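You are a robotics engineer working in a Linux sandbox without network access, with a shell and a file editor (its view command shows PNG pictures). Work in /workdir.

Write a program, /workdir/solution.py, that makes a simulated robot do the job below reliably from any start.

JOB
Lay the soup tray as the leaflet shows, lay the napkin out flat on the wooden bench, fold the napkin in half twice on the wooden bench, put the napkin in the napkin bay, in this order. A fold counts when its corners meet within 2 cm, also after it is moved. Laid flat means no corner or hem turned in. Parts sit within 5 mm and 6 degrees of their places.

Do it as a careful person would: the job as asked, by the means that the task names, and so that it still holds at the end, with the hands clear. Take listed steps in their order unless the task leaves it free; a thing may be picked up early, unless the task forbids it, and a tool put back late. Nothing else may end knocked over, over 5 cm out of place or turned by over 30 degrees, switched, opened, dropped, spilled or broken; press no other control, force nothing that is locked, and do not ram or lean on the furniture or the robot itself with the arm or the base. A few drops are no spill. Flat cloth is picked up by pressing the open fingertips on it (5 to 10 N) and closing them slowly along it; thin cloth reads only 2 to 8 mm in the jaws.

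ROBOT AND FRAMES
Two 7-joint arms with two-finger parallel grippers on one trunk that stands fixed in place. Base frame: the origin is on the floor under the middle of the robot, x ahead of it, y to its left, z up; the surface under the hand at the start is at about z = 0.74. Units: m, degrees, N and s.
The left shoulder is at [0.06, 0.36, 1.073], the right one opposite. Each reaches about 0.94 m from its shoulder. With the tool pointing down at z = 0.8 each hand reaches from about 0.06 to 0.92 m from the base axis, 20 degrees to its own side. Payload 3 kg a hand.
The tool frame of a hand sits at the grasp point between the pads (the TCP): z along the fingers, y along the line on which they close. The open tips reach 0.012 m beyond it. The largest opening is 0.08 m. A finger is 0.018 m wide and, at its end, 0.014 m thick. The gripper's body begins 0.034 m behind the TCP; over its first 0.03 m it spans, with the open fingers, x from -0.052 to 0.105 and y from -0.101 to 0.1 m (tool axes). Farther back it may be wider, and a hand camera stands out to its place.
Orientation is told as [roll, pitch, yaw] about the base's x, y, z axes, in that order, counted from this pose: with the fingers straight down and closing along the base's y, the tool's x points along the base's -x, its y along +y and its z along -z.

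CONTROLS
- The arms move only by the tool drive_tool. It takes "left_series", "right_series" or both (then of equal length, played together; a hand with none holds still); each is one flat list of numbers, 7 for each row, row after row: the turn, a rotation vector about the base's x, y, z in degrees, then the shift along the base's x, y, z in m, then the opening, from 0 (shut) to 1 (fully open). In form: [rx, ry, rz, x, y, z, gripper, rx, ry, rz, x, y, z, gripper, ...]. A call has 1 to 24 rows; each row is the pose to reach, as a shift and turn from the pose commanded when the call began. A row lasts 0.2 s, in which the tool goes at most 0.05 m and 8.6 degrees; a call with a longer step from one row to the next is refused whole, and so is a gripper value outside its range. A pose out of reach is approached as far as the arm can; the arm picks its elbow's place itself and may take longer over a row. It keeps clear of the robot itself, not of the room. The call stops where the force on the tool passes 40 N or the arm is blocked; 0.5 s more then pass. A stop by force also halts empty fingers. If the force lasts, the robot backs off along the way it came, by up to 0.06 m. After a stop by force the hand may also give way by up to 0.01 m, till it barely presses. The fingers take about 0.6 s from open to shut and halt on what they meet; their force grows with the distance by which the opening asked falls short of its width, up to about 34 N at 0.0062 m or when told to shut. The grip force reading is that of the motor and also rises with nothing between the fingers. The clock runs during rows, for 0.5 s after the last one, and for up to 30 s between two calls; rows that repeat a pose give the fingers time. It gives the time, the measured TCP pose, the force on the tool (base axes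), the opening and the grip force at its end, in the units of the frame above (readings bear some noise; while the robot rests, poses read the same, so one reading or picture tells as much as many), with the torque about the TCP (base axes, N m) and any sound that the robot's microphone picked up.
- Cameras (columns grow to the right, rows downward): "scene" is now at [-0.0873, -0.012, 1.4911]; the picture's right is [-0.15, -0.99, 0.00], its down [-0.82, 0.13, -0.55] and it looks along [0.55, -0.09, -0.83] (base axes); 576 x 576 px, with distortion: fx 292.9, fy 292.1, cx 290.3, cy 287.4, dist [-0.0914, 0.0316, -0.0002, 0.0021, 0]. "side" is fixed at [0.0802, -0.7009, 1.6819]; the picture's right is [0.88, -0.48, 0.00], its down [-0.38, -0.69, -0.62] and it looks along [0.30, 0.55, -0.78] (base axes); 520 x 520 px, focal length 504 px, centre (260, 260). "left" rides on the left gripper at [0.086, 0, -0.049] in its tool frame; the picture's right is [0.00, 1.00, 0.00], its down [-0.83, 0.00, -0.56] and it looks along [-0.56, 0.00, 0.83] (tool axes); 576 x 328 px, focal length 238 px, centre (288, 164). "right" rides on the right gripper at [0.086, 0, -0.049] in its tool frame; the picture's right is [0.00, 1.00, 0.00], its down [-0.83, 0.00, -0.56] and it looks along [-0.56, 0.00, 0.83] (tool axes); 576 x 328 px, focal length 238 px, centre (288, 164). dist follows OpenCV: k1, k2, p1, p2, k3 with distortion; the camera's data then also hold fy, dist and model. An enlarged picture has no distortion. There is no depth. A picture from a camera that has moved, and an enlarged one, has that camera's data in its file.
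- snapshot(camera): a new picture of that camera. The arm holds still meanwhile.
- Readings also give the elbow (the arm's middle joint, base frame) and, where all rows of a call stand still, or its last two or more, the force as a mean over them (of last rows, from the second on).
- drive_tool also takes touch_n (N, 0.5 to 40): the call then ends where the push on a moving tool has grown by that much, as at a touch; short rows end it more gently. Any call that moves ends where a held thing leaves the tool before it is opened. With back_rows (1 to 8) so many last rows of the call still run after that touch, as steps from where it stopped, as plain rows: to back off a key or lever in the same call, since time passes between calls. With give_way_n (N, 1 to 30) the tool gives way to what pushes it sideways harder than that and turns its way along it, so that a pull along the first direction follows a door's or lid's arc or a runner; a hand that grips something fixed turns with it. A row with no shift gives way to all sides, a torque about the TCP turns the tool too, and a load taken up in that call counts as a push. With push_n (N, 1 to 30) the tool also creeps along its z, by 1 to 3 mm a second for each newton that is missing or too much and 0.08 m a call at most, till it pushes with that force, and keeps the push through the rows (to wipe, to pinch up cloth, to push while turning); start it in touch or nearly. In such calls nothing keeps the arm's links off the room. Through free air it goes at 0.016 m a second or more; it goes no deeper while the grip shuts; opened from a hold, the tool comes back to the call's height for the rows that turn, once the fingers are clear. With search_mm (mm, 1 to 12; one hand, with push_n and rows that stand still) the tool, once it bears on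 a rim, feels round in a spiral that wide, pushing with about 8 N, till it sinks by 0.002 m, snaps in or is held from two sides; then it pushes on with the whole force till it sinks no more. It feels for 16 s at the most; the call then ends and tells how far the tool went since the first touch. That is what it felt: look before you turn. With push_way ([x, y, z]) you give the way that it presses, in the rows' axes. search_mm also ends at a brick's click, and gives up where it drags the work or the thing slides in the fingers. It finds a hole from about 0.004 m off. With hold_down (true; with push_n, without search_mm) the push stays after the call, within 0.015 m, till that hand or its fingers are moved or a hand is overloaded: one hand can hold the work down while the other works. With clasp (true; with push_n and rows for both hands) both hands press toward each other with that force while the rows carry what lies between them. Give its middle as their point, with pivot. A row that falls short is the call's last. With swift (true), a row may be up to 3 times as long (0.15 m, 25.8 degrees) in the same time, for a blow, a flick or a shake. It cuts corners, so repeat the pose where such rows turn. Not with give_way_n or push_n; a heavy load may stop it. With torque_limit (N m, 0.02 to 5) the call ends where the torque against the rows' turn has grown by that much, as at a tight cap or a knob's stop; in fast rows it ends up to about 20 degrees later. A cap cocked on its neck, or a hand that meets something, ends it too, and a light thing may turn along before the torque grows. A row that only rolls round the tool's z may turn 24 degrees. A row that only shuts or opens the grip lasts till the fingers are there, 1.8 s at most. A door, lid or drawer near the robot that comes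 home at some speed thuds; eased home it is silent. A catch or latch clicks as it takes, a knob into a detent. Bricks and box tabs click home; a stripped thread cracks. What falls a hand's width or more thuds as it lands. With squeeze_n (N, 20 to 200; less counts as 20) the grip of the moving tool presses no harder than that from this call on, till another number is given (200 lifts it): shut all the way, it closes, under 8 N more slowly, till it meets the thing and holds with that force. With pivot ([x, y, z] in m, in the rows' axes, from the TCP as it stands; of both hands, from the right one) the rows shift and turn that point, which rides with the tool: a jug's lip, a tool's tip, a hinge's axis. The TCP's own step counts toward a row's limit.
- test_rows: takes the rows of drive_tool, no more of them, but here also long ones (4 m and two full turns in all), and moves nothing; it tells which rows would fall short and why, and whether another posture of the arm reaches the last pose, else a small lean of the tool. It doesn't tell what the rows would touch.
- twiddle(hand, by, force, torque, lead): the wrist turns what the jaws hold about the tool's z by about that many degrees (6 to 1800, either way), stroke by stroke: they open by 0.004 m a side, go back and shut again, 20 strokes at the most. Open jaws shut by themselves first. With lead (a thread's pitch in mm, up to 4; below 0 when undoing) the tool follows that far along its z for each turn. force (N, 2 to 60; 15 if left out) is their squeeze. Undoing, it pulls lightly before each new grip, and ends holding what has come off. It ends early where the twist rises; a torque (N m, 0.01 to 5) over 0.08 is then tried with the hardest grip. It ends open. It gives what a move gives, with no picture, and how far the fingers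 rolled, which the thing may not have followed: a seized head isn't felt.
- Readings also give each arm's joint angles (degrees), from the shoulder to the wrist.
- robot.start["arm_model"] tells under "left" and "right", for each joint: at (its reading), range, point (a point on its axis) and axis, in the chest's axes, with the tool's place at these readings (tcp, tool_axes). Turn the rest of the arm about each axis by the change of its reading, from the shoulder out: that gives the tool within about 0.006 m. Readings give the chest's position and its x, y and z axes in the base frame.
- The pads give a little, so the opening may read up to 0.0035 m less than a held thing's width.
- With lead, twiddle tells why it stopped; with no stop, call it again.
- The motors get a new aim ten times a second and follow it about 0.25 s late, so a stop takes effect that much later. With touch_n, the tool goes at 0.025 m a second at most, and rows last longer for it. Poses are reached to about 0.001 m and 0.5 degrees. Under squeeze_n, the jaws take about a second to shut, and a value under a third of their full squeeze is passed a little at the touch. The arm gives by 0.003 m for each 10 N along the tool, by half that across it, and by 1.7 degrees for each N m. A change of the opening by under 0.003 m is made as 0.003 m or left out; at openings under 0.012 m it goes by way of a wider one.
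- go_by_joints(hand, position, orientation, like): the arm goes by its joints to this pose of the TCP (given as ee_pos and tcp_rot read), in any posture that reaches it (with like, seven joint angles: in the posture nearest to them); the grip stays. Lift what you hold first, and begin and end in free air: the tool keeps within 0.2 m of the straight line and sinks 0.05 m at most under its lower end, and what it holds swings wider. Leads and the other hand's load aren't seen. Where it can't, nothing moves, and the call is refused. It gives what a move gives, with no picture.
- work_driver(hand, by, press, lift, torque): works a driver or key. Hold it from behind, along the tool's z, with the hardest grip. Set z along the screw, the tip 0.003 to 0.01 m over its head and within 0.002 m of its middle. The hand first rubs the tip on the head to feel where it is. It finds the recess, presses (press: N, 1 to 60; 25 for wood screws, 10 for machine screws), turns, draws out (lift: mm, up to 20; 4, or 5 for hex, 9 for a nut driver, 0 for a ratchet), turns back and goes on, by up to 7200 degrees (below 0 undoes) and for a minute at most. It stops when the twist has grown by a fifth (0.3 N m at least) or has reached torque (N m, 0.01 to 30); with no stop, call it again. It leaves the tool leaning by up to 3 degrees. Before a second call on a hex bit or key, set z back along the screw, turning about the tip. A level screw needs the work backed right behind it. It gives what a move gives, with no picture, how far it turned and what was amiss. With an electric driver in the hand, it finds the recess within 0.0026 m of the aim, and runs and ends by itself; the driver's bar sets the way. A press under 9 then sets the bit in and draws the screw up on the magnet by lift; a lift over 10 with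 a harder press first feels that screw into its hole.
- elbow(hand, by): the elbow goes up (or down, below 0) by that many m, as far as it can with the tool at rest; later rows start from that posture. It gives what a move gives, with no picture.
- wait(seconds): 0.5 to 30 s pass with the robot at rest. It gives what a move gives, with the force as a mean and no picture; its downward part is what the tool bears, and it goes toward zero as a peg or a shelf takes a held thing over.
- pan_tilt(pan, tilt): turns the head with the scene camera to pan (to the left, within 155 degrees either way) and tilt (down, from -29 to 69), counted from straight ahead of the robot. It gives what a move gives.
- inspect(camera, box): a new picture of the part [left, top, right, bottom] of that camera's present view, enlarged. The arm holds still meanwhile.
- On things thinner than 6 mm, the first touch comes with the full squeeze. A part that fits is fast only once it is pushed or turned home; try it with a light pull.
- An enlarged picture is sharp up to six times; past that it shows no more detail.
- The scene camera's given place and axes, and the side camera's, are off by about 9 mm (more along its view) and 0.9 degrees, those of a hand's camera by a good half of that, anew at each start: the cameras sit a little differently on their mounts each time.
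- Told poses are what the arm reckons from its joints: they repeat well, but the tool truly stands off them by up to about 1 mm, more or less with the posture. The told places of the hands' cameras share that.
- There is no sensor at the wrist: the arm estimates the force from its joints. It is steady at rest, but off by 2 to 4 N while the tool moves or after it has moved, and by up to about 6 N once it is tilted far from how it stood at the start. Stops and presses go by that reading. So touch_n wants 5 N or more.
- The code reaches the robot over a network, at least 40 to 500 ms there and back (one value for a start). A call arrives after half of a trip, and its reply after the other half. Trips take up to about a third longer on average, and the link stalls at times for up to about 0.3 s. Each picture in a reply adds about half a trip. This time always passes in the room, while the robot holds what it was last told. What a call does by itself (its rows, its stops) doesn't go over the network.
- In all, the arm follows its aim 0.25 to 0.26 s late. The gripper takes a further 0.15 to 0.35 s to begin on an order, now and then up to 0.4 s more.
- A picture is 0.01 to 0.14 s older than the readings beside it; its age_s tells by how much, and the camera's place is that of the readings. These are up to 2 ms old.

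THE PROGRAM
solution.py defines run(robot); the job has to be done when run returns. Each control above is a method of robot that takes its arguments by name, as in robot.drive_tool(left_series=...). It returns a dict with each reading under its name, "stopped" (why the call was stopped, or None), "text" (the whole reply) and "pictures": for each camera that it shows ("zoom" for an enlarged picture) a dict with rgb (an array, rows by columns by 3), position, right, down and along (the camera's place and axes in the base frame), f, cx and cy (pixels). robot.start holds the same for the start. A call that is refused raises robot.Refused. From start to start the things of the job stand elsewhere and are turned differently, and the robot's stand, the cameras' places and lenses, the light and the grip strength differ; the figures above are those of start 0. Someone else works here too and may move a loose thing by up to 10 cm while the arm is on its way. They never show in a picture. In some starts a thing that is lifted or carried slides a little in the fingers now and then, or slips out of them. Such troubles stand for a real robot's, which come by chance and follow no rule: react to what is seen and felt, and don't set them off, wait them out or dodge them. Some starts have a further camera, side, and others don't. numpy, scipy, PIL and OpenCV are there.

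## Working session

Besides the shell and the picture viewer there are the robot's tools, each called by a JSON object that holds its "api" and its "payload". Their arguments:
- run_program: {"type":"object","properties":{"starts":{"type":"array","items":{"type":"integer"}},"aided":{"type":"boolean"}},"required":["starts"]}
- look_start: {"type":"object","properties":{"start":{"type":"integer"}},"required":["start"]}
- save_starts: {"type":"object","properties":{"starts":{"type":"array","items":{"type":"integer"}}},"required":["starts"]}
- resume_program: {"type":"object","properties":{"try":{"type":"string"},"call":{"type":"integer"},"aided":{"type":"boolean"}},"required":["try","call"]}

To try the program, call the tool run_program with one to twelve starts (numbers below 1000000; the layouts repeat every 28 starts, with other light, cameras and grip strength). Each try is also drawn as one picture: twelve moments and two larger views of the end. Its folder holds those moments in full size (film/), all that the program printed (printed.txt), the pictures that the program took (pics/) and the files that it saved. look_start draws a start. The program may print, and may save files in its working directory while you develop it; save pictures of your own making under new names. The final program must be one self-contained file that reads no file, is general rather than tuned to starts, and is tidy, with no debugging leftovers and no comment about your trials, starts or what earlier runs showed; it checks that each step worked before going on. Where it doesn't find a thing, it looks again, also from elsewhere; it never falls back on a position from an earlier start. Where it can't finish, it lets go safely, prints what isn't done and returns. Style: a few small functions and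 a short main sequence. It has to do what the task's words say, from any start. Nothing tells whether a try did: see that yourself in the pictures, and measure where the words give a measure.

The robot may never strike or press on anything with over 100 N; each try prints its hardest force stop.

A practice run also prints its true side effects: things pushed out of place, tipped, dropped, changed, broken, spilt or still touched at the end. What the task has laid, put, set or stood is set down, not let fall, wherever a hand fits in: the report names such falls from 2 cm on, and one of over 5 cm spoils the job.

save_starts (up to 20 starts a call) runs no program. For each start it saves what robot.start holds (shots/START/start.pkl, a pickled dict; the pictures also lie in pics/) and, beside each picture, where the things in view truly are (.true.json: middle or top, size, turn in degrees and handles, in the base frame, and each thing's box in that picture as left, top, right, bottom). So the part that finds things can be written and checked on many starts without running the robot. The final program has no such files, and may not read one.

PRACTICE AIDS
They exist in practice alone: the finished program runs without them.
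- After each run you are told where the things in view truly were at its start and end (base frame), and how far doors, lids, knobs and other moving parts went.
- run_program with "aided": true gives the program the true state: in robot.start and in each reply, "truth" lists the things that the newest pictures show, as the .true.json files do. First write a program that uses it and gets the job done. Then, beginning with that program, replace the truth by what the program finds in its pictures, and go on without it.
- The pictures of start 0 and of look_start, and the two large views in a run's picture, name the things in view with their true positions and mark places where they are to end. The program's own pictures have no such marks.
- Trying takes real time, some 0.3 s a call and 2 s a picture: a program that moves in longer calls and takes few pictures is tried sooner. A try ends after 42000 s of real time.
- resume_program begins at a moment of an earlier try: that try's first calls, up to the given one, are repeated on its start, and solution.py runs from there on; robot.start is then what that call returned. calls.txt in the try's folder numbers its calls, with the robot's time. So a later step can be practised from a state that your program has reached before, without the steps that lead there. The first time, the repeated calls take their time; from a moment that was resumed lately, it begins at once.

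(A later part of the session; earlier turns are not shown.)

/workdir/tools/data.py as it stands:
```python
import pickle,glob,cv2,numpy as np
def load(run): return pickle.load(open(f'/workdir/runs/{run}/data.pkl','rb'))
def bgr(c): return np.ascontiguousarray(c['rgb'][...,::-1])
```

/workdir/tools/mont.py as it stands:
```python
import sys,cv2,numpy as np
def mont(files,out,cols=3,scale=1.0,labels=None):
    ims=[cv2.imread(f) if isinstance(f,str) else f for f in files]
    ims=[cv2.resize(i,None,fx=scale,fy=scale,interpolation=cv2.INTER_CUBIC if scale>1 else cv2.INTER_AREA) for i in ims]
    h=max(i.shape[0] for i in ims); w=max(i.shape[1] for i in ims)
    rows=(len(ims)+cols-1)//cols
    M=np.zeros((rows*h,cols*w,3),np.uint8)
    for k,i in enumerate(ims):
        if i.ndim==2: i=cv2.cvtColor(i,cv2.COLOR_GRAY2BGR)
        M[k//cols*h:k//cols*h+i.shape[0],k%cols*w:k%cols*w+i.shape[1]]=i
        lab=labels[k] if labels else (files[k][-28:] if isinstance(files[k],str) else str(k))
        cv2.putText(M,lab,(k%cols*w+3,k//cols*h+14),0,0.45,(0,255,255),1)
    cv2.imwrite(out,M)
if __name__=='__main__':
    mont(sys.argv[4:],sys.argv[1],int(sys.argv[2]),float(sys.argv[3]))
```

{"api": "run_program", "payload": {"starts": [2,4,6,8,9,10,14,16,17,18,19,23], "aided": true}}

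```text
start 2: the program ran to its end; ended at 1175 s after 639 calls; force stops 0; side effects: none; picture: runs/081_start2/film.png
truly, at the start (base frame, m): soup tray middle [0.454, -0.131, 0.751], turned -90.0 degrees; straw bowl stand middle [0.386, -0.369, 0.762], turned -91.0 degrees; clay soup bowl middle [0.362, -0.5, 0.781], turned 9.0 degrees; soup bowl lid middle [0.499, -0.456, 0.771], turned -91.0 degrees; sauce dish middle [0.632, -0.421, 0.767], turned -91.0 degrees; sauce dish middle [0.598, -0.49, 0.767], turned 99.0 degrees; sauce dish middle [0.475, -0.571, 0.763], turned -171.0 degrees; cork coaster middle [0.493, -0.351, 0.757], turned -91.0 degrees; red clay tumbler middle [0.577, -0.353, 0.786], turned -91.0 degrees; salt shaker middle [0.714, -0.437, 0.769], turned 73.0 degrees; napkin middle [0.806, 0.385, 0.757], its own corners [[0.781, 0.355, 0.741], [0.749, 0.398, 0.771], [0.765, 0.471, 0.751], [0.897, 0.318, 0.741]], 29% lying open; wooden bench top [0.68, -0.1, 0.74], turned -90.0 degrees; napkin bay top [0.407, -0.069, 0.746], turned -90.0 degrees; tray leaflet middle [0.765, 0.02, 0.873], turned -96.0 degrees; table ware board middle [0.497, -0.438, 0.745], turned -91.0 degrees
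truly, at the end (base frame, m): soup tray middle [0.454, -0.131, 0.751], turned -90.0 degrees; straw bowl stand middle [0.37, -0.23, 0.758], turned -90.0 degrees; clay soup bowl middle [0.37, -0.231, 0.782], turned 57.0 degrees; soup bowl lid middle [0.37, -0.231, 0.827], turned -68.0 degrees; sauce dish middle [0.553, -0.012, 0.763], turned -97.0 degrees; sauce dish middle [0.554, -0.087, 0.763], turned 135.0 degrees; sauce dish middle [0.553, -0.162, 0.763], turned 178.0 degrees; cork coaster middle [0.48, -0.236, 0.753], turned -79.0 degrees; red clay tumbler middle [0.48, -0.237, 0.792], turned -85.0 degrees; salt shaker middle [0.562, -0.25, 0.775], turned 97.0 degrees; napkin middle [0.407, -0.067, 0.754], its own corners [[0.454, 0.014, 0.755], [0.443, 0.008, 0.746], [0.465, 0.01, 0.758], [0.465, 0.013, 0.749]], 24% lying open; wooden bench top [0.68, -0.1, 0.74], turned -90.0 degrees; napkin bay top [0.407, -0.069, 0.746], turned -90.0 degrees; table ware board middle [0.497, -0.438, 0.745], turned -91.0 degrees

start 4: the program ran to its end; ended at 446 s after 239 calls; force stops 0; side effects: none; picture: runs/081_start4/film.png
truly, at the start (base frame, m): soup tray middle [0.407, -0.07, 0.751], turned -90.0 degrees; straw bowl stand middle [0.328, -0.379, 0.762], turned -90.0 degrees; clay soup bowl middle [0.306, -0.55, 0.781], turned -68.0 degrees; soup bowl lid middle [0.443, -0.463, 0.771], turned -90.0 degrees; sauce dish middle [0.556, -0.407, 0.767], turned 140.0 degrees; sauce dish middle [0.575, -0.515, 0.767], turned -90.0 degrees; sauce dish middle [0.447, -0.589, 0.757], turned -46.0 degrees; cork coaster middle [0.434, -0.359, 0.757], turned -90.0 degrees; red clay tumbler middle [0.669, -0.376, 0.776], turned 114.0 degrees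; salt shaker middle [0.671, -0.511, 0.769], turned -133.0 degrees; napkin middle [0.813, 0.383, 0.757], its own corners [[0.787, 0.36, 0.741], [0.762, 0.388, 0.758], [0.759, 0.452, 0.742], [0.905, 0.324, 0.741]], 28% lying open; wooden bench top [0.63, -0.1, 0.74], turned -90.0 degrees; napkin bay top [0.361, -0.008, 0.746], turned -90.0 degrees; tray leaflet middle [0.731, -0.099, 0.873], turned -91.0 degrees; table ware board middle [0.44, -0.445, 0.745], turned -90.0 degrees
truly, at the end (base frame, m): soup tray middle [0.407, -0.07, 0.751], turned -90.0 degrees; straw bowl stand middle [0.326, -0.168, 0.758], turned -68.0 degrees; clay soup bowl middle [0.326, -0.168, 0.782], turned -15.0 degrees; soup bowl lid middle [0.326, -0.168, 0.827], turned -66.0 degrees; sauce dish middle [0.508, 0.049, 0.763], turned -172.0 degrees; sauce dish middle [0.509, -0.026, 0.763], turned -36.0 degrees; sauce dish middle [0.507, -0.102, 0.763], turned 21.0 degrees; cork coaster middle [0.434, -0.175, 0.753], turned -71.0 degrees; red clay tumbler middle [0.434, -0.175, 0.792], turned 115.0 degrees; salt shaker middle [0.517, -0.189, 0.775], turned -144.0 degrees; napkin middle [0.813, 0.383, 0.757], its own corners [[0.787, 0.36, 0.741], [0.762, 0.388, 0.758], [0.759, 0.452, 0.742], [0.905, 0.324, 0.741]], 28% lying open; wooden bench top [0.63, -0.1, 0.74], turned -90.0 degrees; napkin bay top [0.361, -0.008, 0.746], turned -90.0 degrees; table ware board middle [0.44, -0.445, 0.745], turned -90.0 degrees; yellow t-shirt middle [0.769, -0.635, 0.775], its own corners (two of the hem, then the upper outer ends) [[0.688, -0.63, 0.742], [0.764, -0.612, 0.741], [0.785, -0.733, 0.741], [0.708, -0.562, 0.743]], the middle of its top edge [0.861, -0.687, 0.742], 17% lying open
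Stopped, because not found: lid. Not done: lay the tray; lay the napkin flat, fold it twice and put it in its bay; check the tray once more

start 6: the program ran to its end; ended at 635 s after 348 calls; force stops 0; side effects: none; picture: runs/081_start6/film.png
truly, at the start (base frame, m): soup tray middle [0.454, -0.077, 0.751], turned -97.0 degrees; straw bowl stand middle [0.269, -0.413, 0.762], turned -96.0 degrees; clay soup bowl middle [0.304, -0.546, 0.781], turned -171.0 degrees; soup bowl lid middle [0.432, -0.456, 0.771], turned -88.0 degrees; sauce dish middle [0.563, -0.413, 0.767], turned -88.0 degrees; sauce dish middle [0.541, -0.547, 0.767], turned -50.0 degrees; sauce dish middle [0.429, -0.552, 0.767], turned -81.0 degrees; cork coaster middle [0.42, -0.352, 0.757], turned -88.0 degrees; red clay tumbler middle [0.504, -0.349, 0.786], turned -88.0 degrees; salt shaker middle [0.664, -0.412, 0.769], turned 148.0 degrees; napkin middle [0.834, 0.411, 0.758], its own corners [[0.805, 0.379, 0.741], [0.777, 0.456, 0.78], [0.783, 0.482, 0.741], [0.909, 0.354, 0.741]], 26% lying open; wooden bench top [0.63, -0.1, 0.74], turned -90.0 degrees; napkin bay top [0.414, -0.01, 0.746], turned -97.0 degrees; tray leaflet middle [0.785, -0.052, 0.873], turned -101.0 degrees; table ware board middle [0.429, -0.438, 0.745], turned -88.0 degrees
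truly, at the end (base frame, m): soup tray middle [0.454, -0.077, 0.751], turned -97.0 degrees; straw bowl stand middle [0.36, -0.166, 0.758], turned -137.0 degrees; clay soup bowl middle [0.361, -0.168, 0.782], turned -123.0 degrees; soup bowl lid middle [0.36, -0.167, 0.827], turned -40.0 degrees; sauce dish middle [0.566, 0.027, 0.766], turned -1.0 degrees; sauce dish middle [0.558, -0.043, 0.763], turned 4.0 degrees; sauce dish middle [0.549, -0.119, 0.763], turned -30.0 degrees; cork coaster middle [0.469, -0.184, 0.753], turned -70.0 degrees; red clay tumbler middle [0.469, -0.183, 0.792], turned -94.0 degrees; salt shaker middle [0.55, -0.206, 0.775], turned 166.0 degrees; napkin middle [0.834, 0.411, 0.758], its own corners [[0.805, 0.379, 0.741], [0.777, 0.456, 0.78], [0.783, 0.482, 0.741], [0.909, 0.354, 0.741]], 26% lying open; wooden bench top [0.63, -0.1, 0.74], turned -90.0 degrees; napkin bay top [0.414, -0.009, 0.746], turned -97.0 degrees; table ware board middle [0.429, -0.438, 0.745], turned -88.0 degrees; yellow t-shirt middle [0.769, -0.635, 0.775], its own corners (two of the hem, then the upper outer ends) [[0.688, -0.63, 0.742], [0.764, -0.612, 0.741], [0.785, -0.733, 0.741], [0.708, -0.562, 0.743]], the middle of its top edge [0.861, -0.687, 0.742], 17% lying open
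Stopped, because not found: lid. Not done: lay the tray; lay the napkin flat, fold it twice and put it in its bay; check the tray once more

start 8: the program ran to its end; ended at 1083 s after 538 calls; force stops 0; side effects: none; picture: runs/081_start8/film.png
truly, at the start (base frame, m): soup tray middle [0.478, -0.122, 0.751], turned -167.0 degrees; straw bowl stand middle [0.329, -0.405, 0.762], turned -114.0 degrees; clay soup bowl middle [0.34, -0.584, 0.781], turned -5.0 degrees; soup bowl lid middle [0.498, -0.514, 0.771], turned -88.0 degrees; sauce dish middle [0.628, -0.471, 0.767], turned -88.0 degrees; sauce dish middle [0.628, -0.597, 0.767], turned -100.0 degrees; sauce dish middle [0.501, -0.641, 0.757], turned -31.0 degrees; cork coaster middle [0.485, -0.411, 0.757], turned -88.0 degrees; red clay tumbler middle [0.731, -0.447, 0.776], turned -75.0 degrees; salt shaker middle [0.707, -0.519, 0.769], turned 130.0 degrees; napkin middle [0.857, 0.318, 0.756], its own corners [[0.837, 0.279, 0.741], [0.77, 0.302, 0.751], [0.793, 0.372, 0.743], [0.972, 0.29, 0.741]], 32% lying open; wooden bench top [0.68, -0.15, 0.74], turned -90.0 degrees; napkin bay top [0.528, -0.062, 0.746], turned -167.0 degrees; table ware board middle [0.494, -0.497, 0.745], turned -88.0 degrees; tray leaflet middle [0.835, -0.112, 0.873], turned -94.0 degrees
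truly, at the end (base frame, m): soup tray middle [0.468, -0.133, 0.751], turned -167.0 degrees; straw bowl stand middle [0.353, -0.074, 0.758], turned -108.0 degrees; clay soup bowl middle [0.354, -0.073, 0.782], turned 78.0 degrees; soup bowl lid middle [0.355, -0.072, 0.827], turned -22.0 degrees; sauce dish middle [0.606, -0.206, 0.763], turned -64.0 degrees; sauce dish middle [0.533, -0.222, 0.763], turned -70.0 degrees; sauce dish middle [0.461, -0.24, 0.763], turned 9.0 degrees; cork coaster middle [0.371, -0.185, 0.753], turned -103.0 degrees; red clay tumbler middle [0.371, -0.184, 0.792], turned -39.0 degrees; salt shaker middle [0.376, -0.268, 0.775], turned -125.0 degrees; napkin middle [0.522, -0.073, 0.752], its own corners [[0.556, 0.006, 0.753], [0.554, 0.024, 0.759], [0.538, 0.029, 0.752], [0.546, 0.011, 0.746]], 26% lying open; wooden bench top [0.68, -0.15, 0.74], turned -90.0 degrees; napkin bay top [0.518, -0.073, 0.746], turned -167.0 degrees; table ware board middle [0.494, -0.497, 0.745], turned -88.0 degrees
Stopped, because out of practice time. Not done: lay the napkin flat, fold it twice and put it in its bay; check the tray once more

start 9: the program ran to its end; ended at 1050 s after 488 calls; force stops 0; side effects: none; picture: runs/081_start9/film.png
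truly, at the start (base frame, m): soup tray middle [0.44, -0.137, 0.751], turned -97.0 degrees; straw bowl stand middle [0.312, -0.435, 0.762], turned -87.0 degrees; clay soup bowl middle [0.31, -0.578, 0.781], turned 7.0 degrees; soup bowl lid middle [0.43, -0.513, 0.771], turned -87.0 degrees; sauce dish middle [0.676, -0.409, 0.757], turned -25.0 degrees; sauce dish middle [0.565, -0.559, 0.767], turned -87.0 degrees; sauce dish middle [0.527, -0.636, 0.757], turned 91.0 degrees; cork coaster middle [0.413, -0.392, 0.757], turned 9.0 degrees; red clay tumbler middle [0.5, -0.406, 0.786], turned -87.0 degrees; salt shaker middle [0.652, -0.532, 0.769], turned -150.0 degrees; napkin middle [0.764, 0.347, 0.755], its own corners [[0.748, 0.305, 0.741], [0.681, 0.322, 0.751], [0.699, 0.392, 0.759], [0.873, 0.307, 0.741]], 29% lying open; wooden bench top [0.63, -0.15, 0.74], turned -90.0 degrees; napkin bay top [0.401, -0.069, 0.746], turned -97.0 degrees; tray leaflet middle [0.75, -0.097, 0.873], turned -83.0 degrees; table ware board middle [0.427, -0.495, 0.745], turned -87.0 degrees
truly, at the end (base frame, m): soup tray middle [0.44, -0.136, 0.751], turned -97.0 degrees; straw bowl stand middle [0.346, -0.225, 0.758], turned -52.0 degrees; clay soup bowl middle [0.347, -0.226, 0.782], turned 93.0 degrees; soup bowl lid middle [0.347, -0.226, 0.827], turned -72.0 degrees; sauce dish middle [0.555, -0.031, 0.763], turned 4.0 degrees; sauce dish middle [0.545, -0.106, 0.763], turned -38.0 degrees; sauce dish middle [0.536, -0.18, 0.763], turned 141.0 degrees; cork coaster middle [0.454, -0.244, 0.753], turned 33.0 degrees; red clay tumbler middle [0.454, -0.244, 0.792], turned -88.0 degrees; salt shaker middle [0.534, -0.267, 0.775], turned -125.0 degrees; napkin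 middle [0.407, -0.072, 0.756], its own corners [[0.474, -0.003, 0.75], [0.474, -0.003, 0.747], [0.463, -0.002, 0.748], [0.458, 0.0, 0.747]], 21% lying open; wooden bench top [0.63, -0.15, 0.74], turned -90.0 degrees; napkin bay top [0.401, -0.069, 0.746], turned -97.0 degrees; table ware board middle [0.427, -0.495, 0.745], turned -87.0 degrees; yellow t-shirt middle [0.769, -0.685, 0.775], its own corners (two of the hem, then the upper outer ends) [[0.689, -0.68, 0.742], [0.764, -0.662, 0.741], [0.786, -0.783, 0.741], [0.709, -0.612, 0.743]], the middle of its top edge [0.861, -0.737, 0.742], 17% lying open

start 10: the program ran to its end; ended at 142 s after 56 calls; force stops 0; side effects: none; picture: runs/081_start10/film.png
truly, at the start (base frame, m): soup tray middle [0.431, -0.054, 0.751], turned -79.0 degrees; straw bowl stand middle [0.289, -0.376, 0.762], turned 167.0 degrees; clay soup bowl middle [0.295, -0.586, 0.777], turned -36.0 degrees; soup bowl lid middle [0.443, -0.463, 0.771], turned -90.0 degrees; sauce dish middle [0.619, -0.403, 0.763], turned 99.0 degrees; sauce dish middle [0.548, -0.487, 0.767], turned -67.0 degrees; sauce dish middle [0.487, -0.58, 0.762], turned 51.0 degrees; cork coaster middle [0.434, -0.359, 0.757], turned -90.0 degrees; red clay tumbler middle [0.518, -0.359, 0.786], turned -90.0 degrees; salt shaker middle [0.658, -0.477, 0.769], turned 71.0 degrees; napkin middle [0.823, 0.378, 0.753], its own corners [[0.784, 0.352, 0.741], [0.755, 0.427, 0.741], [0.836, 0.528, 0.741], [0.9, 0.28, 0.741]], 38% lying open; wooden bench top [0.63, -0.1, 0.74], turned -90.0 degrees; napkin bay top [0.372, -0.002, 0.746], turned -79.0 degrees; tray leaflet middle [0.762, -0.066, 0.873], turned -82.0 degrees; table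 ware board middle [0.44, -0.445, 0.745], turned -90.0 degrees
truly, at the end (base frame, m): soup tray middle [0.431, -0.054, 0.751], turned -79.0 degrees; straw bowl stand middle [0.289, -0.376, 0.762], turned 167.0 degrees; clay soup bowl middle [0.295, -0.586, 0.777], turned -36.0 degrees; soup bowl lid middle [0.443, -0.463, 0.771], turned -90.0 degrees; sauce dish middle [0.619, -0.403, 0.763], turned 99.0 degrees; sauce dish middle [0.548, -0.487, 0.767], turned -67.0 degrees; sauce dish middle [0.487, -0.58, 0.762], turned 51.0 degrees; cork coaster middle [0.434, -0.359, 0.757], turned -90.0 degrees; red clay tumbler middle [0.518, -0.359, 0.786], turned -90.0 degrees; salt shaker middle [0.658, -0.477, 0.769], turned 71.0 degrees; napkin middle [0.823, 0.378, 0.753], its own corners [[0.784, 0.352, 0.741], [0.755, 0.427, 0.741], [0.836, 0.528, 0.741], [0.9, 0.28, 0.741]], 38% lying open; wooden bench top [0.63, -0.1, 0.74], turned -90.0 degrees; napkin bay top [0.372, -0.002, 0.746], turned -79.0 degrees; table ware board middle [0.44, -0.445, 0.745], turned -90.0 degrees; yellow t-shirt middle [0.769, -0.635, 0.775], its own corners (two of the hem, then the upper outer ends) [[0.689, -0.63, 0.742], [0.764, -0.612, 0.741], [0.786, -0.733, 0.741], [0.709, -0.562, 0.743]], the middle of its top edge [0.861, -0.687, 0.742], 17% lying open
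Stopped, because the right arm cannot get to [ 0.26 -0.29  0.97]. Not done: lay the tray; lay the napkin flat, fold it twice and put it in its bay; check the tray once more

start 14: the program ran to its end; ended at 1078 s after 538 calls; force stops 0; side effects: none; picture: runs/081_start14/film.png
truly, at the start (base frame, m): soup tray middle [0.488, -0.162, 0.751], turned -99.0 degrees; straw bowl stand middle [0.378, -0.429, 0.762], turned -90.0 degrees; clay soup bowl middle [0.344, -0.572, 0.781], turned 51.0 degrees; soup bowl lid middle [0.493, -0.513, 0.771], turned -90.0 degrees; sauce dish middle [0.716, -0.427, 0.757], turned -102.0 degrees; sauce dish middle [0.625, -0.565, 0.767], turned -90.0 degrees; sauce dish middle [0.548, -0.585, 0.767], turned -90.0 degrees; cork coaster middle [0.484, -0.409, 0.757], turned -90.0 degrees; red clay tumbler middle [0.703, -0.531, 0.776], turned 116.0 degrees; salt shaker middle [0.597, -0.393, 0.779], turned 103.0 degrees; napkin middle [0.826, 0.364, 0.756], its own corners [[0.802, 0.331, 0.74], [0.752, 0.38, 0.745], [0.781, 0.405, 0.763], [0.92, 0.303, 0.741]], 29% lying open; wooden bench top [0.68, -0.15, 0.74], turned -90.0 degrees; napkin bay top [0.45, -0.093, 0.746], turned -99.0 degrees; table ware board middle [0.49, -0.495, 0.745], turned -90.0 degrees; tray leaflet middle [0.809, -0.105, 0.873], turned -84.0 degrees
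truly, at the end (base frame, m): soup tray middle [0.488, -0.162, 0.751], turned -99.0 degrees; straw bowl stand middle [0.391, -0.25, 0.758], turned -51.0 degrees; clay soup bowl middle [0.393, -0.248, 0.782], turned 103.0 degrees; soup bowl lid middle [0.393, -0.248, 0.827], turned -54.0 degrees; sauce dish middle [0.604, -0.059, 0.763], turned -72.0 degrees; sauce dish middle [0.592, -0.132, 0.763], turned -48.0 degrees; sauce dish middle [0.582, -0.206, 0.763], turned -48.0 degrees; cork coaster middle [0.499, -0.27, 0.753], turned -90.0 degrees; red clay tumbler middle [0.5, -0.269, 0.792], turned 122.0 degrees; salt shaker middle [0.579, -0.294, 0.775], turned 116.0 degrees; napkin middle [0.451, -0.095, 0.754], its own corners [[0.522, -0.035, 0.751], [0.521, -0.021, 0.747], [0.505, -0.013, 0.747], [0.504, -0.02, 0.747]], 24% lying open; wooden bench top [0.68, -0.15, 0.74], turned -90.0 degrees; napkin bay top [0.45, -0.093, 0.746], turned -99.0 degrees; table ware board middle [0.49, -0.495, 0.745], turned -90.0 degrees

start 16: the program ran to its end; ended at 1095 s after 540 calls; force stops 0; side effects: none; picture: runs/081_start16/film.png
truly, at the start (base frame, m): soup tray middle [0.485, -0.08, 0.751], turned -89.0 degrees; straw bowl stand middle [0.359, -0.337, 0.762], turned 108.0 degrees; clay soup bowl middle [0.343, -0.487, 0.781], turned -89.0 degrees; soup bowl lid middle [0.493, -0.413, 0.771], turned -90.0 degrees; sauce dish middle [0.625, -0.375, 0.767], turned -90.0 degrees; sauce dish middle [0.625, -0.465, 0.767], turned -90.0 degrees; sauce dish middle [0.548, -0.485, 0.767], turned -90.0 degrees; cork coaster middle [0.512, -0.302, 0.757], turned 81.0 degrees; red clay tumbler middle [0.587, -0.295, 0.786], turned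 -88.0 degrees; salt shaker middle [0.721, -0.371, 0.769], turned 175.0 degrees; napkin middle [0.835, 0.449, 0.758], its own corners [[0.805, 0.414, 0.741], [0.781, 0.473, 0.786], [0.78, 0.499, 0.749], [0.905, 0.384, 0.741]], 26% lying open; wooden bench top [0.68, -0.05, 0.74], turned -90.0 degrees; napkin bay top [0.437, -0.019, 0.746], turned -89.0 degrees; tray leaflet middle [0.808, -0.026, 0.873], turned -83.0 degrees; table ware board middle [0.49, -0.395, 0.745], turned -90.0 degrees
truly, at the end (base frame, m): soup tray middle [0.485, -0.08, 0.751], turned -89.0 degrees; straw bowl stand middle [0.404, -0.181, 0.758], turned 132.0 degrees; clay soup bowl middle [0.405, -0.18, 0.782], turned -61.0 degrees; soup bowl lid middle [0.405, -0.181, 0.827], turned -54.0 degrees; sauce dish middle [0.583, 0.041, 0.763], turned 18.0 degrees; sauce dish middle [0.584, -0.034, 0.763], turned -48.0 degrees; sauce dish middle [0.584, -0.109, 0.763], turned -48.0 degrees; cork coaster middle [0.514, -0.184, 0.753], turned 98.0 degrees; red clay tumbler middle [0.514, -0.185, 0.792], turned -94.0 degrees; salt shaker middle [0.596, -0.196, 0.775], turned -179.0 degrees; napkin middle [0.496, 0.276, 0.743], its own corners [[0.598, 0.112, 0.744], [0.597, 0.388, 0.74], [0.39, 0.455, 0.741], [0.328, 0.155, 0.741]], 84% lying open; wooden bench top [0.68, -0.05, 0.74], turned -90.0 degrees; napkin bay top [0.437, -0.019, 0.746], turned -89.0 degrees; table ware board middle [0.49, -0.395, 0.745], turned -90.0 degrees
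Stopped, because out of practice time. Not done: lay the napkin flat, fold it twice and put it in its bay; check the tray once more

start 17: the program ran to its end; ended at 461 s after 246 calls; force stops 0; side effects: none; picture: runs/081_start17/film.png
truly, at the start (base frame, m): soup tray middle [0.415, -0.021, 0.751], turned -96.0 degrees; straw bowl stand middle [0.328, -0.379, 0.762], turned -90.0 degrees; clay soup bowl middle [0.332, -0.507, 0.781], turned -90.0 degrees; soup bowl lid middle [0.443, -0.463, 0.771], turned -90.0 degrees; sauce dish middle [0.541, -0.429, 0.767], turned 9.0 degrees; sauce dish middle [0.575, -0.515, 0.767], turned -90.0 degrees; sauce dish middle [0.428, -0.588, 0.757], turned -6.0 degrees; cork coaster middle [0.434, -0.359, 0.757], turned -90.0 degrees; red clay tumbler middle [0.518, -0.359, 0.786], turned -90.0 degrees; salt shaker middle [0.638, -0.493, 0.769], turned -58.0 degrees; napkin middle [0.823, 0.398, 0.756], its own corners [[0.785, 0.377, 0.741], [0.76, 0.442, 0.743], [0.857, 0.534, 0.741], [0.87, 0.298, 0.741]], 34% lying open; wooden bench top [0.63, -0.1, 0.74], turned -90.0 degrees; napkin bay top [0.374, 0.045, 0.746], turned -96.0 degrees; tray leaflet middle [0.779, -0.047, 0.873], turned -97.0 degrees; table ware board middle [0.44, -0.445, 0.745], turned -90.0 degrees
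truly, at the end (base frame, m): soup tray middle [0.415, -0.021, 0.751], turned -96.0 degrees; straw bowl stand middle [0.324, -0.111, 0.758], turned -44.0 degrees; clay soup bowl middle [0.326, -0.111, 0.782], turned -51.0 degrees; soup bowl lid middle [0.326, -0.113, 0.827], turned -30.0 degrees; sauce dish middle [0.527, 0.087, 0.763], turned 147.0 degrees; sauce dish middle [0.519, 0.012, 0.763], turned -36.0 degrees; sauce dish middle [0.51, -0.062, 0.763], turned 60.0 degrees; cork coaster middle [0.432, -0.129, 0.753], turned 30.0 degrees; red clay tumbler middle [0.432, -0.13, 0.792], turned -102.0 degrees; salt shaker middle [0.513, -0.15, 0.775], turned -16.0 degrees; napkin middle [0.823, 0.398, 0.756], its own corners [[0.785, 0.377, 0.741], [0.76, 0.442, 0.743], [0.857, 0.534, 0.741], [0.87, 0.298, 0.741]], 34% lying open; wooden bench top [0.63, -0.1, 0.74], turned -90.0 degrees; napkin bay top [0.374, 0.045, 0.746], turned -96.0 degrees; table ware board middle [0.44, -0.445, 0.745], turned -90.0 degrees; yellow t-shirt middle [0.769, -0.635, 0.775], its own corners (two of the hem, then the upper outer ends) [[0.689, -0.63, 0.742], [0.764, -0.612, 0.741], [0.786, -0.733, 0.741], [0.709, -0.562, 0.743]], the middle of its top edge [0.861, -0.687, 0.742], 17% lying open
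Stopped, because not found: lid. Not done: lay the tray; lay the napkin flat, fold it twice and put it in its bay; check the tray once more

start 18: the program ran to its end; ended at 390 s after 184 calls; force stops 0; side effects: none; picture: runs/081_start18/film.png
truly, at the start (base frame, m): soup tray middle [0.432, -0.034, 0.751], turned -179.0 degrees; straw bowl stand middle [0.328, -0.379, 0.762], turned -90.0 degrees; clay soup bowl middle [0.289, -0.595, 0.776], turned -143.0 degrees; soup bowl lid middle [0.443, -0.463, 0.771], turned -90.0 degrees; sauce dish middle [0.629, -0.43, 0.757], turned -17.0 degrees; sauce dish middle [0.554, -0.464, 0.767], turned -180.0 degrees; sauce dish middle [0.462, -0.587, 0.757], turned -13.0 degrees; cork coaster middle [0.43, -0.34, 0.757], turned 94.0 degrees; red clay tumbler middle [0.509, -0.339, 0.786], turned -2.0 degrees; salt shaker middle [0.635, -0.353, 0.769], turned -138.0 degrees; napkin middle [0.806, 0.356, 0.754], its own corners [[0.769, 0.331, 0.74], [0.716, 0.378, 0.761], [0.8, 0.514, 0.741], [0.916, 0.277, 0.741]], 40% lying open; wooden bench top [0.63, -0.1, 0.74], turned -90.0 degrees; napkin bay top [0.492, 0.014, 0.746], turned -179.0 degrees; tray leaflet middle [0.76, -0.019, 0.873], turned -96.0 degrees; table ware board middle [0.44, -0.445, 0.745], turned -90.0 degrees
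truly, at the end (base frame, m): soup tray middle [0.432, -0.034, 0.751], turned -179.0 degrees; straw bowl stand middle [0.332, 0.045, 0.758], turned -103.0 degrees; clay soup bowl middle [0.33, 0.045, 0.782], turned 33.0 degrees; soup bowl lid middle [0.33, 0.045, 0.827], turned -18.0 degrees; sauce dish middle [0.554, -0.131, 0.763], turned 20.0 degrees; sauce dish middle [0.554, -0.464, 0.767], turned -180.0 degrees; sauce dish middle [0.462, -0.587, 0.757], turned -13.0 degrees; cork coaster middle [0.328, -0.066, 0.753], turned -158.0 degrees; red clay tumbler middle [0.509, -0.339, 0.786], turned -2.0 degrees; salt shaker middle [0.635, -0.353, 0.769], turned -138.0 degrees; napkin middle [0.806, 0.356, 0.754], its own corners [[0.769, 0.331, 0.74], [0.716, 0.378, 0.761], [0.8, 0.514, 0.741], [0.916, 0.277, 0.741]], 40% lying open; wooden bench top [0.63, -0.1, 0.74], turned -90.0 degrees; napkin bay top [0.493, 0.014, 0.746], turned -179.0 degrees; table ware board middle [0.44, -0.445, 0.745], turned -90.0 degrees; yellow t-shirt middle [0.769, -0.635, 0.775], its own corners (two of the hem, then the upper outer ends) [[0.688, -0.63, 0.742], [0.764, -0.612, 0.741], [0.785, -0.733, 0.741], [0.708, -0.562, 0.743]], the middle of its top edge [0.861, -0.687, 0.742], 17% lying open
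Stopped, because not found: dish. Not done: lay the tray; lay the napkin flat, fold it twice and put it in its bay; check the tray once more

start 19: the program ran to its end; ended at 1024 s after 520 calls; force stops 0; side effects: none; picture: runs/081_start19/film.png
truly, at the start (base frame, m): soup tray middle [0.486, -0.167, 0.751], turned -96.0 degrees; straw bowl stand middle [0.378, -0.479, 0.762], turned -90.0 degrees; clay soup bowl middle [0.343, -0.62, 0.781], turned -61.0 degrees; soup bowl lid middle [0.493, -0.563, 0.771], turned -90.0 degrees; sauce dish middle [0.625, -0.525, 0.767], turned -90.0 degrees; sauce dish middle [0.625, -0.615, 0.767], turned -90.0 degrees; sauce dish middle [0.538, -0.678, 0.763], turned -104.0 degrees; cork coaster middle [0.484, -0.459, 0.757], turned -90.0 degrees; red clay tumbler middle [0.725, -0.538, 0.776], turned 67.0 degrees; salt shaker middle [0.585, -0.457, 0.779], turned 75.0 degrees; napkin middle [0.79, 0.3, 0.753], its own corners [[0.752, 0.263, 0.74], [0.698, 0.312, 0.741], [0.783, 0.457, 0.741], [0.885, 0.218, 0.741]], 40% lying open; wooden bench top [0.68, -0.2, 0.74], turned -90.0 degrees; napkin bay top [0.446, -0.1, 0.746], turned -96.0 degrees; tray leaflet middle [0.788, -0.267, 0.873], turned -91.0 degrees; table ware board middle [0.49, -0.545, 0.745], turned -90.0 degrees
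truly, at the end (base frame, m): soup tray middle [0.486, -0.167, 0.751], turned -96.0 degrees; straw bowl stand middle [0.393, -0.258, 0.758], turned -52.0 degrees; clay soup bowl middle [0.394, -0.259, 0.782], turned 2.0 degrees; soup bowl lid middle [0.394, -0.259, 0.827], turned -48.0 degrees; sauce dish middle [0.598, -0.058, 0.763], turned 6.0 degrees; sauce dish middle [0.591, -0.133, 0.763], turned -42.0 degrees; sauce dish middle [0.581, -0.209, 0.763], turned -126.0 degrees; cork coaster middle [0.503, -0.274, 0.753], turned -90.0 degrees; red clay tumbler middle [0.501, -0.275, 0.792], turned 79.0 degrees; salt shaker middle [0.583, -0.295, 0.775], turned 94.0 degrees; napkin middle [0.447, -0.099, 0.752], its own corners [[0.508, -0.028, 0.759], [0.517, -0.026, 0.747], [0.512, -0.02, 0.747], [0.515, -0.036, 0.747]], 25% lying open; wooden bench top [0.68, -0.2, 0.74], turned -90.0 degrees; napkin bay top [0.446, -0.1, 0.746], turned -96.0 degrees; table ware board middle [0.49, -0.545, 0.745], turned -90.0 degrees

start 23: the program ran to its end; ended at 1113 s after 561 calls; force stops 0; side effects: none; picture: runs/081_start23/film.png
truly, at the start (base frame, m): soup tray middle [0.482, -0.157, 0.751], turned 105.0 degrees; straw bowl stand middle [0.378, -0.429, 0.762], turned -90.0 degrees; clay soup bowl middle [0.337, -0.583, 0.781], turned 19.0 degrees; soup bowl lid middle [0.493, -0.513, 0.771], turned -90.0 degrees; sauce dish middle [0.703, -0.463, 0.757], turned 74.0 degrees; sauce dish middle [0.61, -0.639, 0.757], turned 112.0 degrees; sauce dish middle [0.515, -0.63, 0.762], turned -37.0 degrees; cork coaster middle [0.484, -0.409, 0.757], turned -90.0 degrees; red clay tumbler middle [0.698, -0.551, 0.776], turned 100.0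 degrees; salt shaker middle [0.633, -0.405, 0.779], turned -90.0 degrees; napkin middle [0.831, 0.359, 0.756], its own corners [[0.792, 0.322, 0.741], [0.745, 0.39, 0.748], [0.867, 0.434, 0.746], [0.898, 0.257, 0.741]], 36% lying open; wooden bench top [0.68, -0.15, 0.74], turned -90.0 degrees; napkin bay top [0.543, -0.205, 0.746], turned 105.0 degrees; tray leaflet middle [0.835, -0.19, 0.873], turned -102.0 degrees; table ware board middle [0.49, -0.495, 0.745], turned -90.0 degrees
truly, at the end (base frame, m): soup tray middle [0.482, -0.158, 0.751], turned 104.0 degrees; straw bowl stand middle [0.535, -0.04, 0.758], turned -100.0 degrees; clay soup bowl middle [0.537, -0.038, 0.782], turned 87.0 degrees; soup bowl lid middle [0.535, -0.039, 0.827], turned -36.0 degrees; sauce dish middle [0.415, -0.298, 0.763], turned 39.0 degrees; sauce dish middle [0.378, -0.154, 0.763], turned 172.0 degrees; sauce dish middle [0.395, -0.226, 0.763], turned -46.0 degrees; cork coaster middle [0.43, -0.062, 0.753], turned -60.0 degrees; red clay tumbler middle [0.428, -0.064, 0.792], turned 118.0 degrees; salt shaker middle [0.347, -0.07, 0.775], turned -42.0 degrees; napkin middle [0.648, 0.213, 0.742], its own corners [[0.853, 0.248, 0.741], [0.672, 0.012, 0.749], [0.438, 0.18, 0.741], [0.638, 0.41, 0.741]], 94% lying open; wooden bench top [0.68, -0.15, 0.74], turned -90.0 degrees; napkin bay top [0.543, -0.206, 0.746], turned 104.0 degrees; table ware board middle [0.49, -0.495, 0.745], turned -90.0 degrees
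Stopped, because out of practice time. Not done: lay the napkin flat, fold it twice and put it in its bay; check the tray once more
```

```bash
cd /workdir && cp -r part part_081
for s in 2 8 9 14 16 19 23; do echo "== $s"; grep -E "^(STEP|STAGE|strip|quarter|laid|WEAK|TROUBLE|CRASH|END|start)" runs/081_start$s/log.txt | sed -E 's/ K \[\[.*//' | cut -c1-170; done
```

```text
== 2
start 2 {'aside': 0.045}
STEP find the things t=52
STEP lay the tray t=362
WEAK (left) (33)
STAGE 0 t=575 NAP open 0.96 top 0.751 d [304, 285, 294, 302, 425, 412]
strip [0.3047 0.1514 0.2975 0.1532] 0.5188
STAGE 1 t=616 NAP open 0.49 top 0.768 d [44, 279, 11, 298, 303, 275]
quarter [0.1535 0.1597 0.1566 0.1476] 0.2672
STAGE 2 t=671 NAP open 0.26 top 0.763 d [44, 43, 27, 14, 25, 52]
laid [0.1261 0.1679 0.2166 0.1448] 0.107
STAGE 3 t=725 NAP open 0.24 top 0.813 d [90, 84, 10, 11, 13, 90]
TROUBLE the napkin did not come to lie well in its bay
TROUBLE the fingers missed the napkin
WEAK (left) (33.2)
STAGE 0 t=1025 NAP open 1.00 top 0.748 d [300, 301, 300, 306, 431, 423]
strip [0.3054 0.1528 0.3057 0.153] 0.5267
STAGE 1 t=1067 NAP open 0.50 top 0.757 d [7, 300, 8, 306, 302, 304]
quarter [0.1548 0.154 0.1554 0.1605] 0.2729
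STAGE 2 t=1108 NAP open 0.26 top 0.757 d [5, 14, 9, 12, 10, 15]
laid [0.1602 0.1579 0.1551 0.1253] 0.08312
STAGE 3 t=1162 NAP open 0.24 top 0.786 d [15, 25, 9, 13, 12, 23]
STEP lay the napkin flat, fold it twice and put it in its bay t=1166
STEP check the tray once more t=1169
END
== 8
start 8 {'aside': 0.033}
STEP find the things t=59
STEP lay the tray t=339
TROUBLE the fingers missed the napkin
WEAK (right) (30.7)
WEAK (right) (31.3)
STAGE 0 t=836 NAP open 0.99 top 0.748 d [302, 304, 296, 298, 424, 424]
strip [0.3033 0.1463 0.3057 0.1554] 0.5153
STAGE 1 t=886 NAP open 0.50 top 0.757 d [11, 299, 15, 295, 294, 300]
quarter [0.1593 0.1653 0.1544 0.1591] 0.2841
STAGE 2 t=930 NAP open 0.26 top 0.771 d [16, 16, 17, 12, 22, 21]
laid [0.1369 0.1661 0.1526 0.1761] 0.1001
STAGE 3 t=991 NAP open 0.26 top 0.776 d [18, 17, 21, 13, 28, 20]
TROUBLE the napkin did not come to lie well in its bay
TROUBLE the fingers missed the napkin
TROUBLE the fingers missed the napkin
TROUBLE the fingers missed the napkin
END
== 9
start 9 {'aside': 0.045}
STEP find the things t=64
STEP lay the tray t=431
WEAK (left) (3)
TROUBLE the napkin could not be set down
STAGE 0 t=810 NAP open 0.97 top 0.750 d [301, 301, 290, 300, 424, 419]
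strip [0.2985 0.1533 0.3068 0.148] 0.5098
STAGE 1 t=869 NAP open 0.50 top 0.756 d [2, 302, 6, 298, 303, 297]
quarter [0.1552 0.1587 0.1563 0.1507] 0.2715
STAGE 2 t=921 NAP open 0.26 top 0.760 d [4, 10, 4, 12, 7, 14]
laid [0.171 0.1221 0.147 0.1109] 0.09533
STAGE 3 t=986 NAP open 0.21 top 0.778 d [3, 11, 5, 17, 11, 16]
STEP lay the napkin flat, fold it twice and put it in its bay t=992
STEP check the tray once more t=1040
END
== 14
start 14 {'aside': 0.045}
STEP find the things t=57
STEP lay the tray t=374
TROUBLE the napkin could not be carried
WEAK (left) (41.7)
STAGE 0 t=871 NAP open 0.98 top 0.750 d [295, 303, 292, 300, 423, 418]
WEAK (right) (41.1)
strip [0.3037 0.1508 0.3086 0.1487] 0.5125
STAGE 1 t=927 NAP open 0.49 top 0.757 d [13, 300, 15, 300, 301, 299]
quarter [0.158 0.1552 0.147 0.1489] 0.2601
STAGE 2 t=974 NAP open 0.25 top 0.770 d [14, 13, 12, 18, 22, 17]
laid [0.1601 0.1563 0.157 0.1316] 0.09012
STAGE 3 t=1034 NAP open 0.24 top 0.781 d [15, 18, 7, 24, 28, 17]
STEP lay the napkin flat, fold it twice and put it in its bay t=1039
STEP check the tray once more t=1069
END
== 16
start 16 {'aside': 0.033}
STEP find the things t=62
STEP lay the tray t=381
TROUBLE the fingers missed the napkin
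TROUBLE the fingers missed the napkin
TROUBLE the fingers missed the napkin
TROUBLE the fingers missed the napkin
TROUBLE the fingers missed the napkin
WEAK (left) (38.7)
WEAK (left) (39)
END
== 19
start 19 {'aside': 0.045}
STEP find the things t=56
STEP lay the tray t=333
TROUBLE the fingers missed the napkin
WEAK (left) (2.3)
WEAK (right) (20.4)
WEAK (right) (21.5)
STAGE 0 t=846 NAP open 1.00 top 0.750 d [303, 296, 301, 299, 428, 420]
strip [0.2998 0.1482 0.3057 0.1548] 0.5155
STAGE 1 t=890 NAP open 0.49 top 0.758 d [9, 295, 24, 299, 296, 298]
quarter [0.156 0.1553 0.1493 0.1506] 0.2611
STAGE 2 t=935 NAP open 0.26 top 0.774 d [21, 8, 18, 22, 20, 13]
laid [0.1583 0.153 0.1559 0.1387] 0.08664
STAGE 3 t=996 NAP open 0.25 top 0.776 d [15, 8, 16, 16, 15, 10]
STEP lay the napkin flat, fold it twice and put it in its bay t=1000
STEP check the tray once more t=1015
END
== 23
start 23 {'aside': 0.033}
STEP find the things t=58
STEP lay the tray t=351
STAGE 0 t=577 NAP open 0.98 top 0.747 d [305, 293, 299, 302, 423, 424]
strip [0.3039 0.1537 0.304 0.1521] 0.5213
STAGE 1 t=632 NAP open 0.50 top 0.757 d [301, 13, 300, 11, 304, 297]
quarter [0.1536 0.1545 0.1553 0.1538] 0.2697
STAGE 2 t=679 NAP open 0.26 top 0.764 d [10, 14, 10, 8, 17, 8]
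laid [0.0874 0.0665 0.1648 0.0673] 0.07789
STAGE 3 t=744 NAP open 0.24 top 0.787 d [8, 15, 14, 7, 20, 3]
TROUBLE the napkin did not come to lie well in its bay
TROUBLE the fingers missed the napkin
WEAK (left) (4.9)
END
```

```bash
cd /workdir && cat dev/top.py dev/lib.py | cut -c1-240; for s in 2 8 9 14 19 23; do awk -v s=$s '/^ sheet v/{v=$2} /^STAGE/{printf "%s:%s:%s ", s,$2,v} END{print ""}' runs/081_start$s/log.txt; done
```

```text
"""top.py size span run:view ... : top views round the true corners' middle, with the true corners marked"""
import sys,re
_a=sys.argv; sys.argv=['x']
exec(open('/workdir/dev/lib.py').read())
size,span=int(_a[1]),float(_a[2]); ims=[]
for t in _a[3:]:
    run,n=t.split(':'); n=int(n)
    pic=pickle.load(open('/workdir/runs/%s/view%03d.pkl'%(run,n),'rb')); v=getview(run,n)
    K=np.array([x for x in pic['truth'] if x['name']=='napkin'][0]['own_corners']); mid=np.array([x for x in pic['truth'] if x['name']=='napkin'][0]['centre'][:2])
    px=span/size; c=mid-span/2
    im=ground(v,np.ascontiguousarray(v.picture['rgb']),BENCH+.002,c,(size,size),px)
    im=np.ascontiguousarray(im[::-1,::-1,::-1]).astype(np.uint8)
    for j,k in enumerate(K):
        q=size-1-((k[:2]-c)/px); cv2.circle(im,(int(q[1]),int(q[0])),3,[(0,255,255),(255,255,0),(255,0,255),(0,255,0)][j],1)
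    cv2.putText(im,t.split('start')[1],(3,14),0,0.5,(0,255,255)); ims.append(im)
n=max(1,1700//size)
while len(ims)%n and len(ims)>n: ims.append(np.zeros_like(ims[0]))
cv2.imwrite('/workdir/view/a.png',np.vstack([np.hstack(ims[i:i+n]) for i in range(0,len(ims),n)]))
import sys,glob,time,pickle,os; sys.path.insert(0,'/workdir/tools')
os.environ.setdefault('OFFLINE','1')
from data import load,bgr
from mont import mont
from truth import truth
_src=''.join(open(f).read() for f in sorted(glob.glob('/workdir/part/*.py')))+open('/workdir/dev/hooks.py').read()
open('/tmp/_all.py','w').write(_src)
exec(compile(_src,'/tmp/_all.py','exec'))
DEV=_D
def dots(im,uv,col=(0,255,0),r=10):
    for u in np.clip(uv,-100,2000): cv2.circle(im,(int((u[0]-.5)*16),int((u[1]-.5)*16)),r,col,-1,cv2.LINE_AA,4)
KIND=_KIND
def rundir(run): return sorted(glob.glob('/workdir/runs/%s*'%run),key=len)[0]
def getview(run,n):
    c=pickle.load(open('%s/view%03d.pkl'%(rundir(run),n),'rb')); c['rgb']=cv2.imdecode(c['rgb'],1)
    v=View(c,c['mount'],c['wood']); p,R=c['tcp']; DEV['truth']=c['truth']
    for f in fingers(c['width']): v.free&=~v.cover(f@R.T+p,7)
    return v
2:0:v71 2:1:v72 2:2:v75 2:3:v78 2:0:v88 2:1:v89 2:2:v91 2:3:v94 
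8:0:v66 8:1:v67 8:2:v69 8:3:v72 
9:0:v75 9:1:v76 9:2:v78 9:3:v81 
14:0:v76 14:1:v77 14:2:v79 14:3:v82 
19:0:v69 19:1:v70 19:2:v72 19:3:v75 
23:0:v61 23:1:v62 23:2:v64 23:3:v71 
```

```bash
cd /workdir && R=081_start; python dev/top.py 420 0.26 ${R}2:78 ${R}2:94 ${R}8:72 ${R}9:81 ${R}14:82 ${R}19:75 ${R}23:71 ${R}23:67 && cp view/a.png view/b.png && python dev/top.py 420 0.24 ${R}2:75 ${R}2:91 ${R}8:69 ${R}9:78 ${R}14:79 ${R}19:72 ${R}23:64
```

```text
(no output)
```

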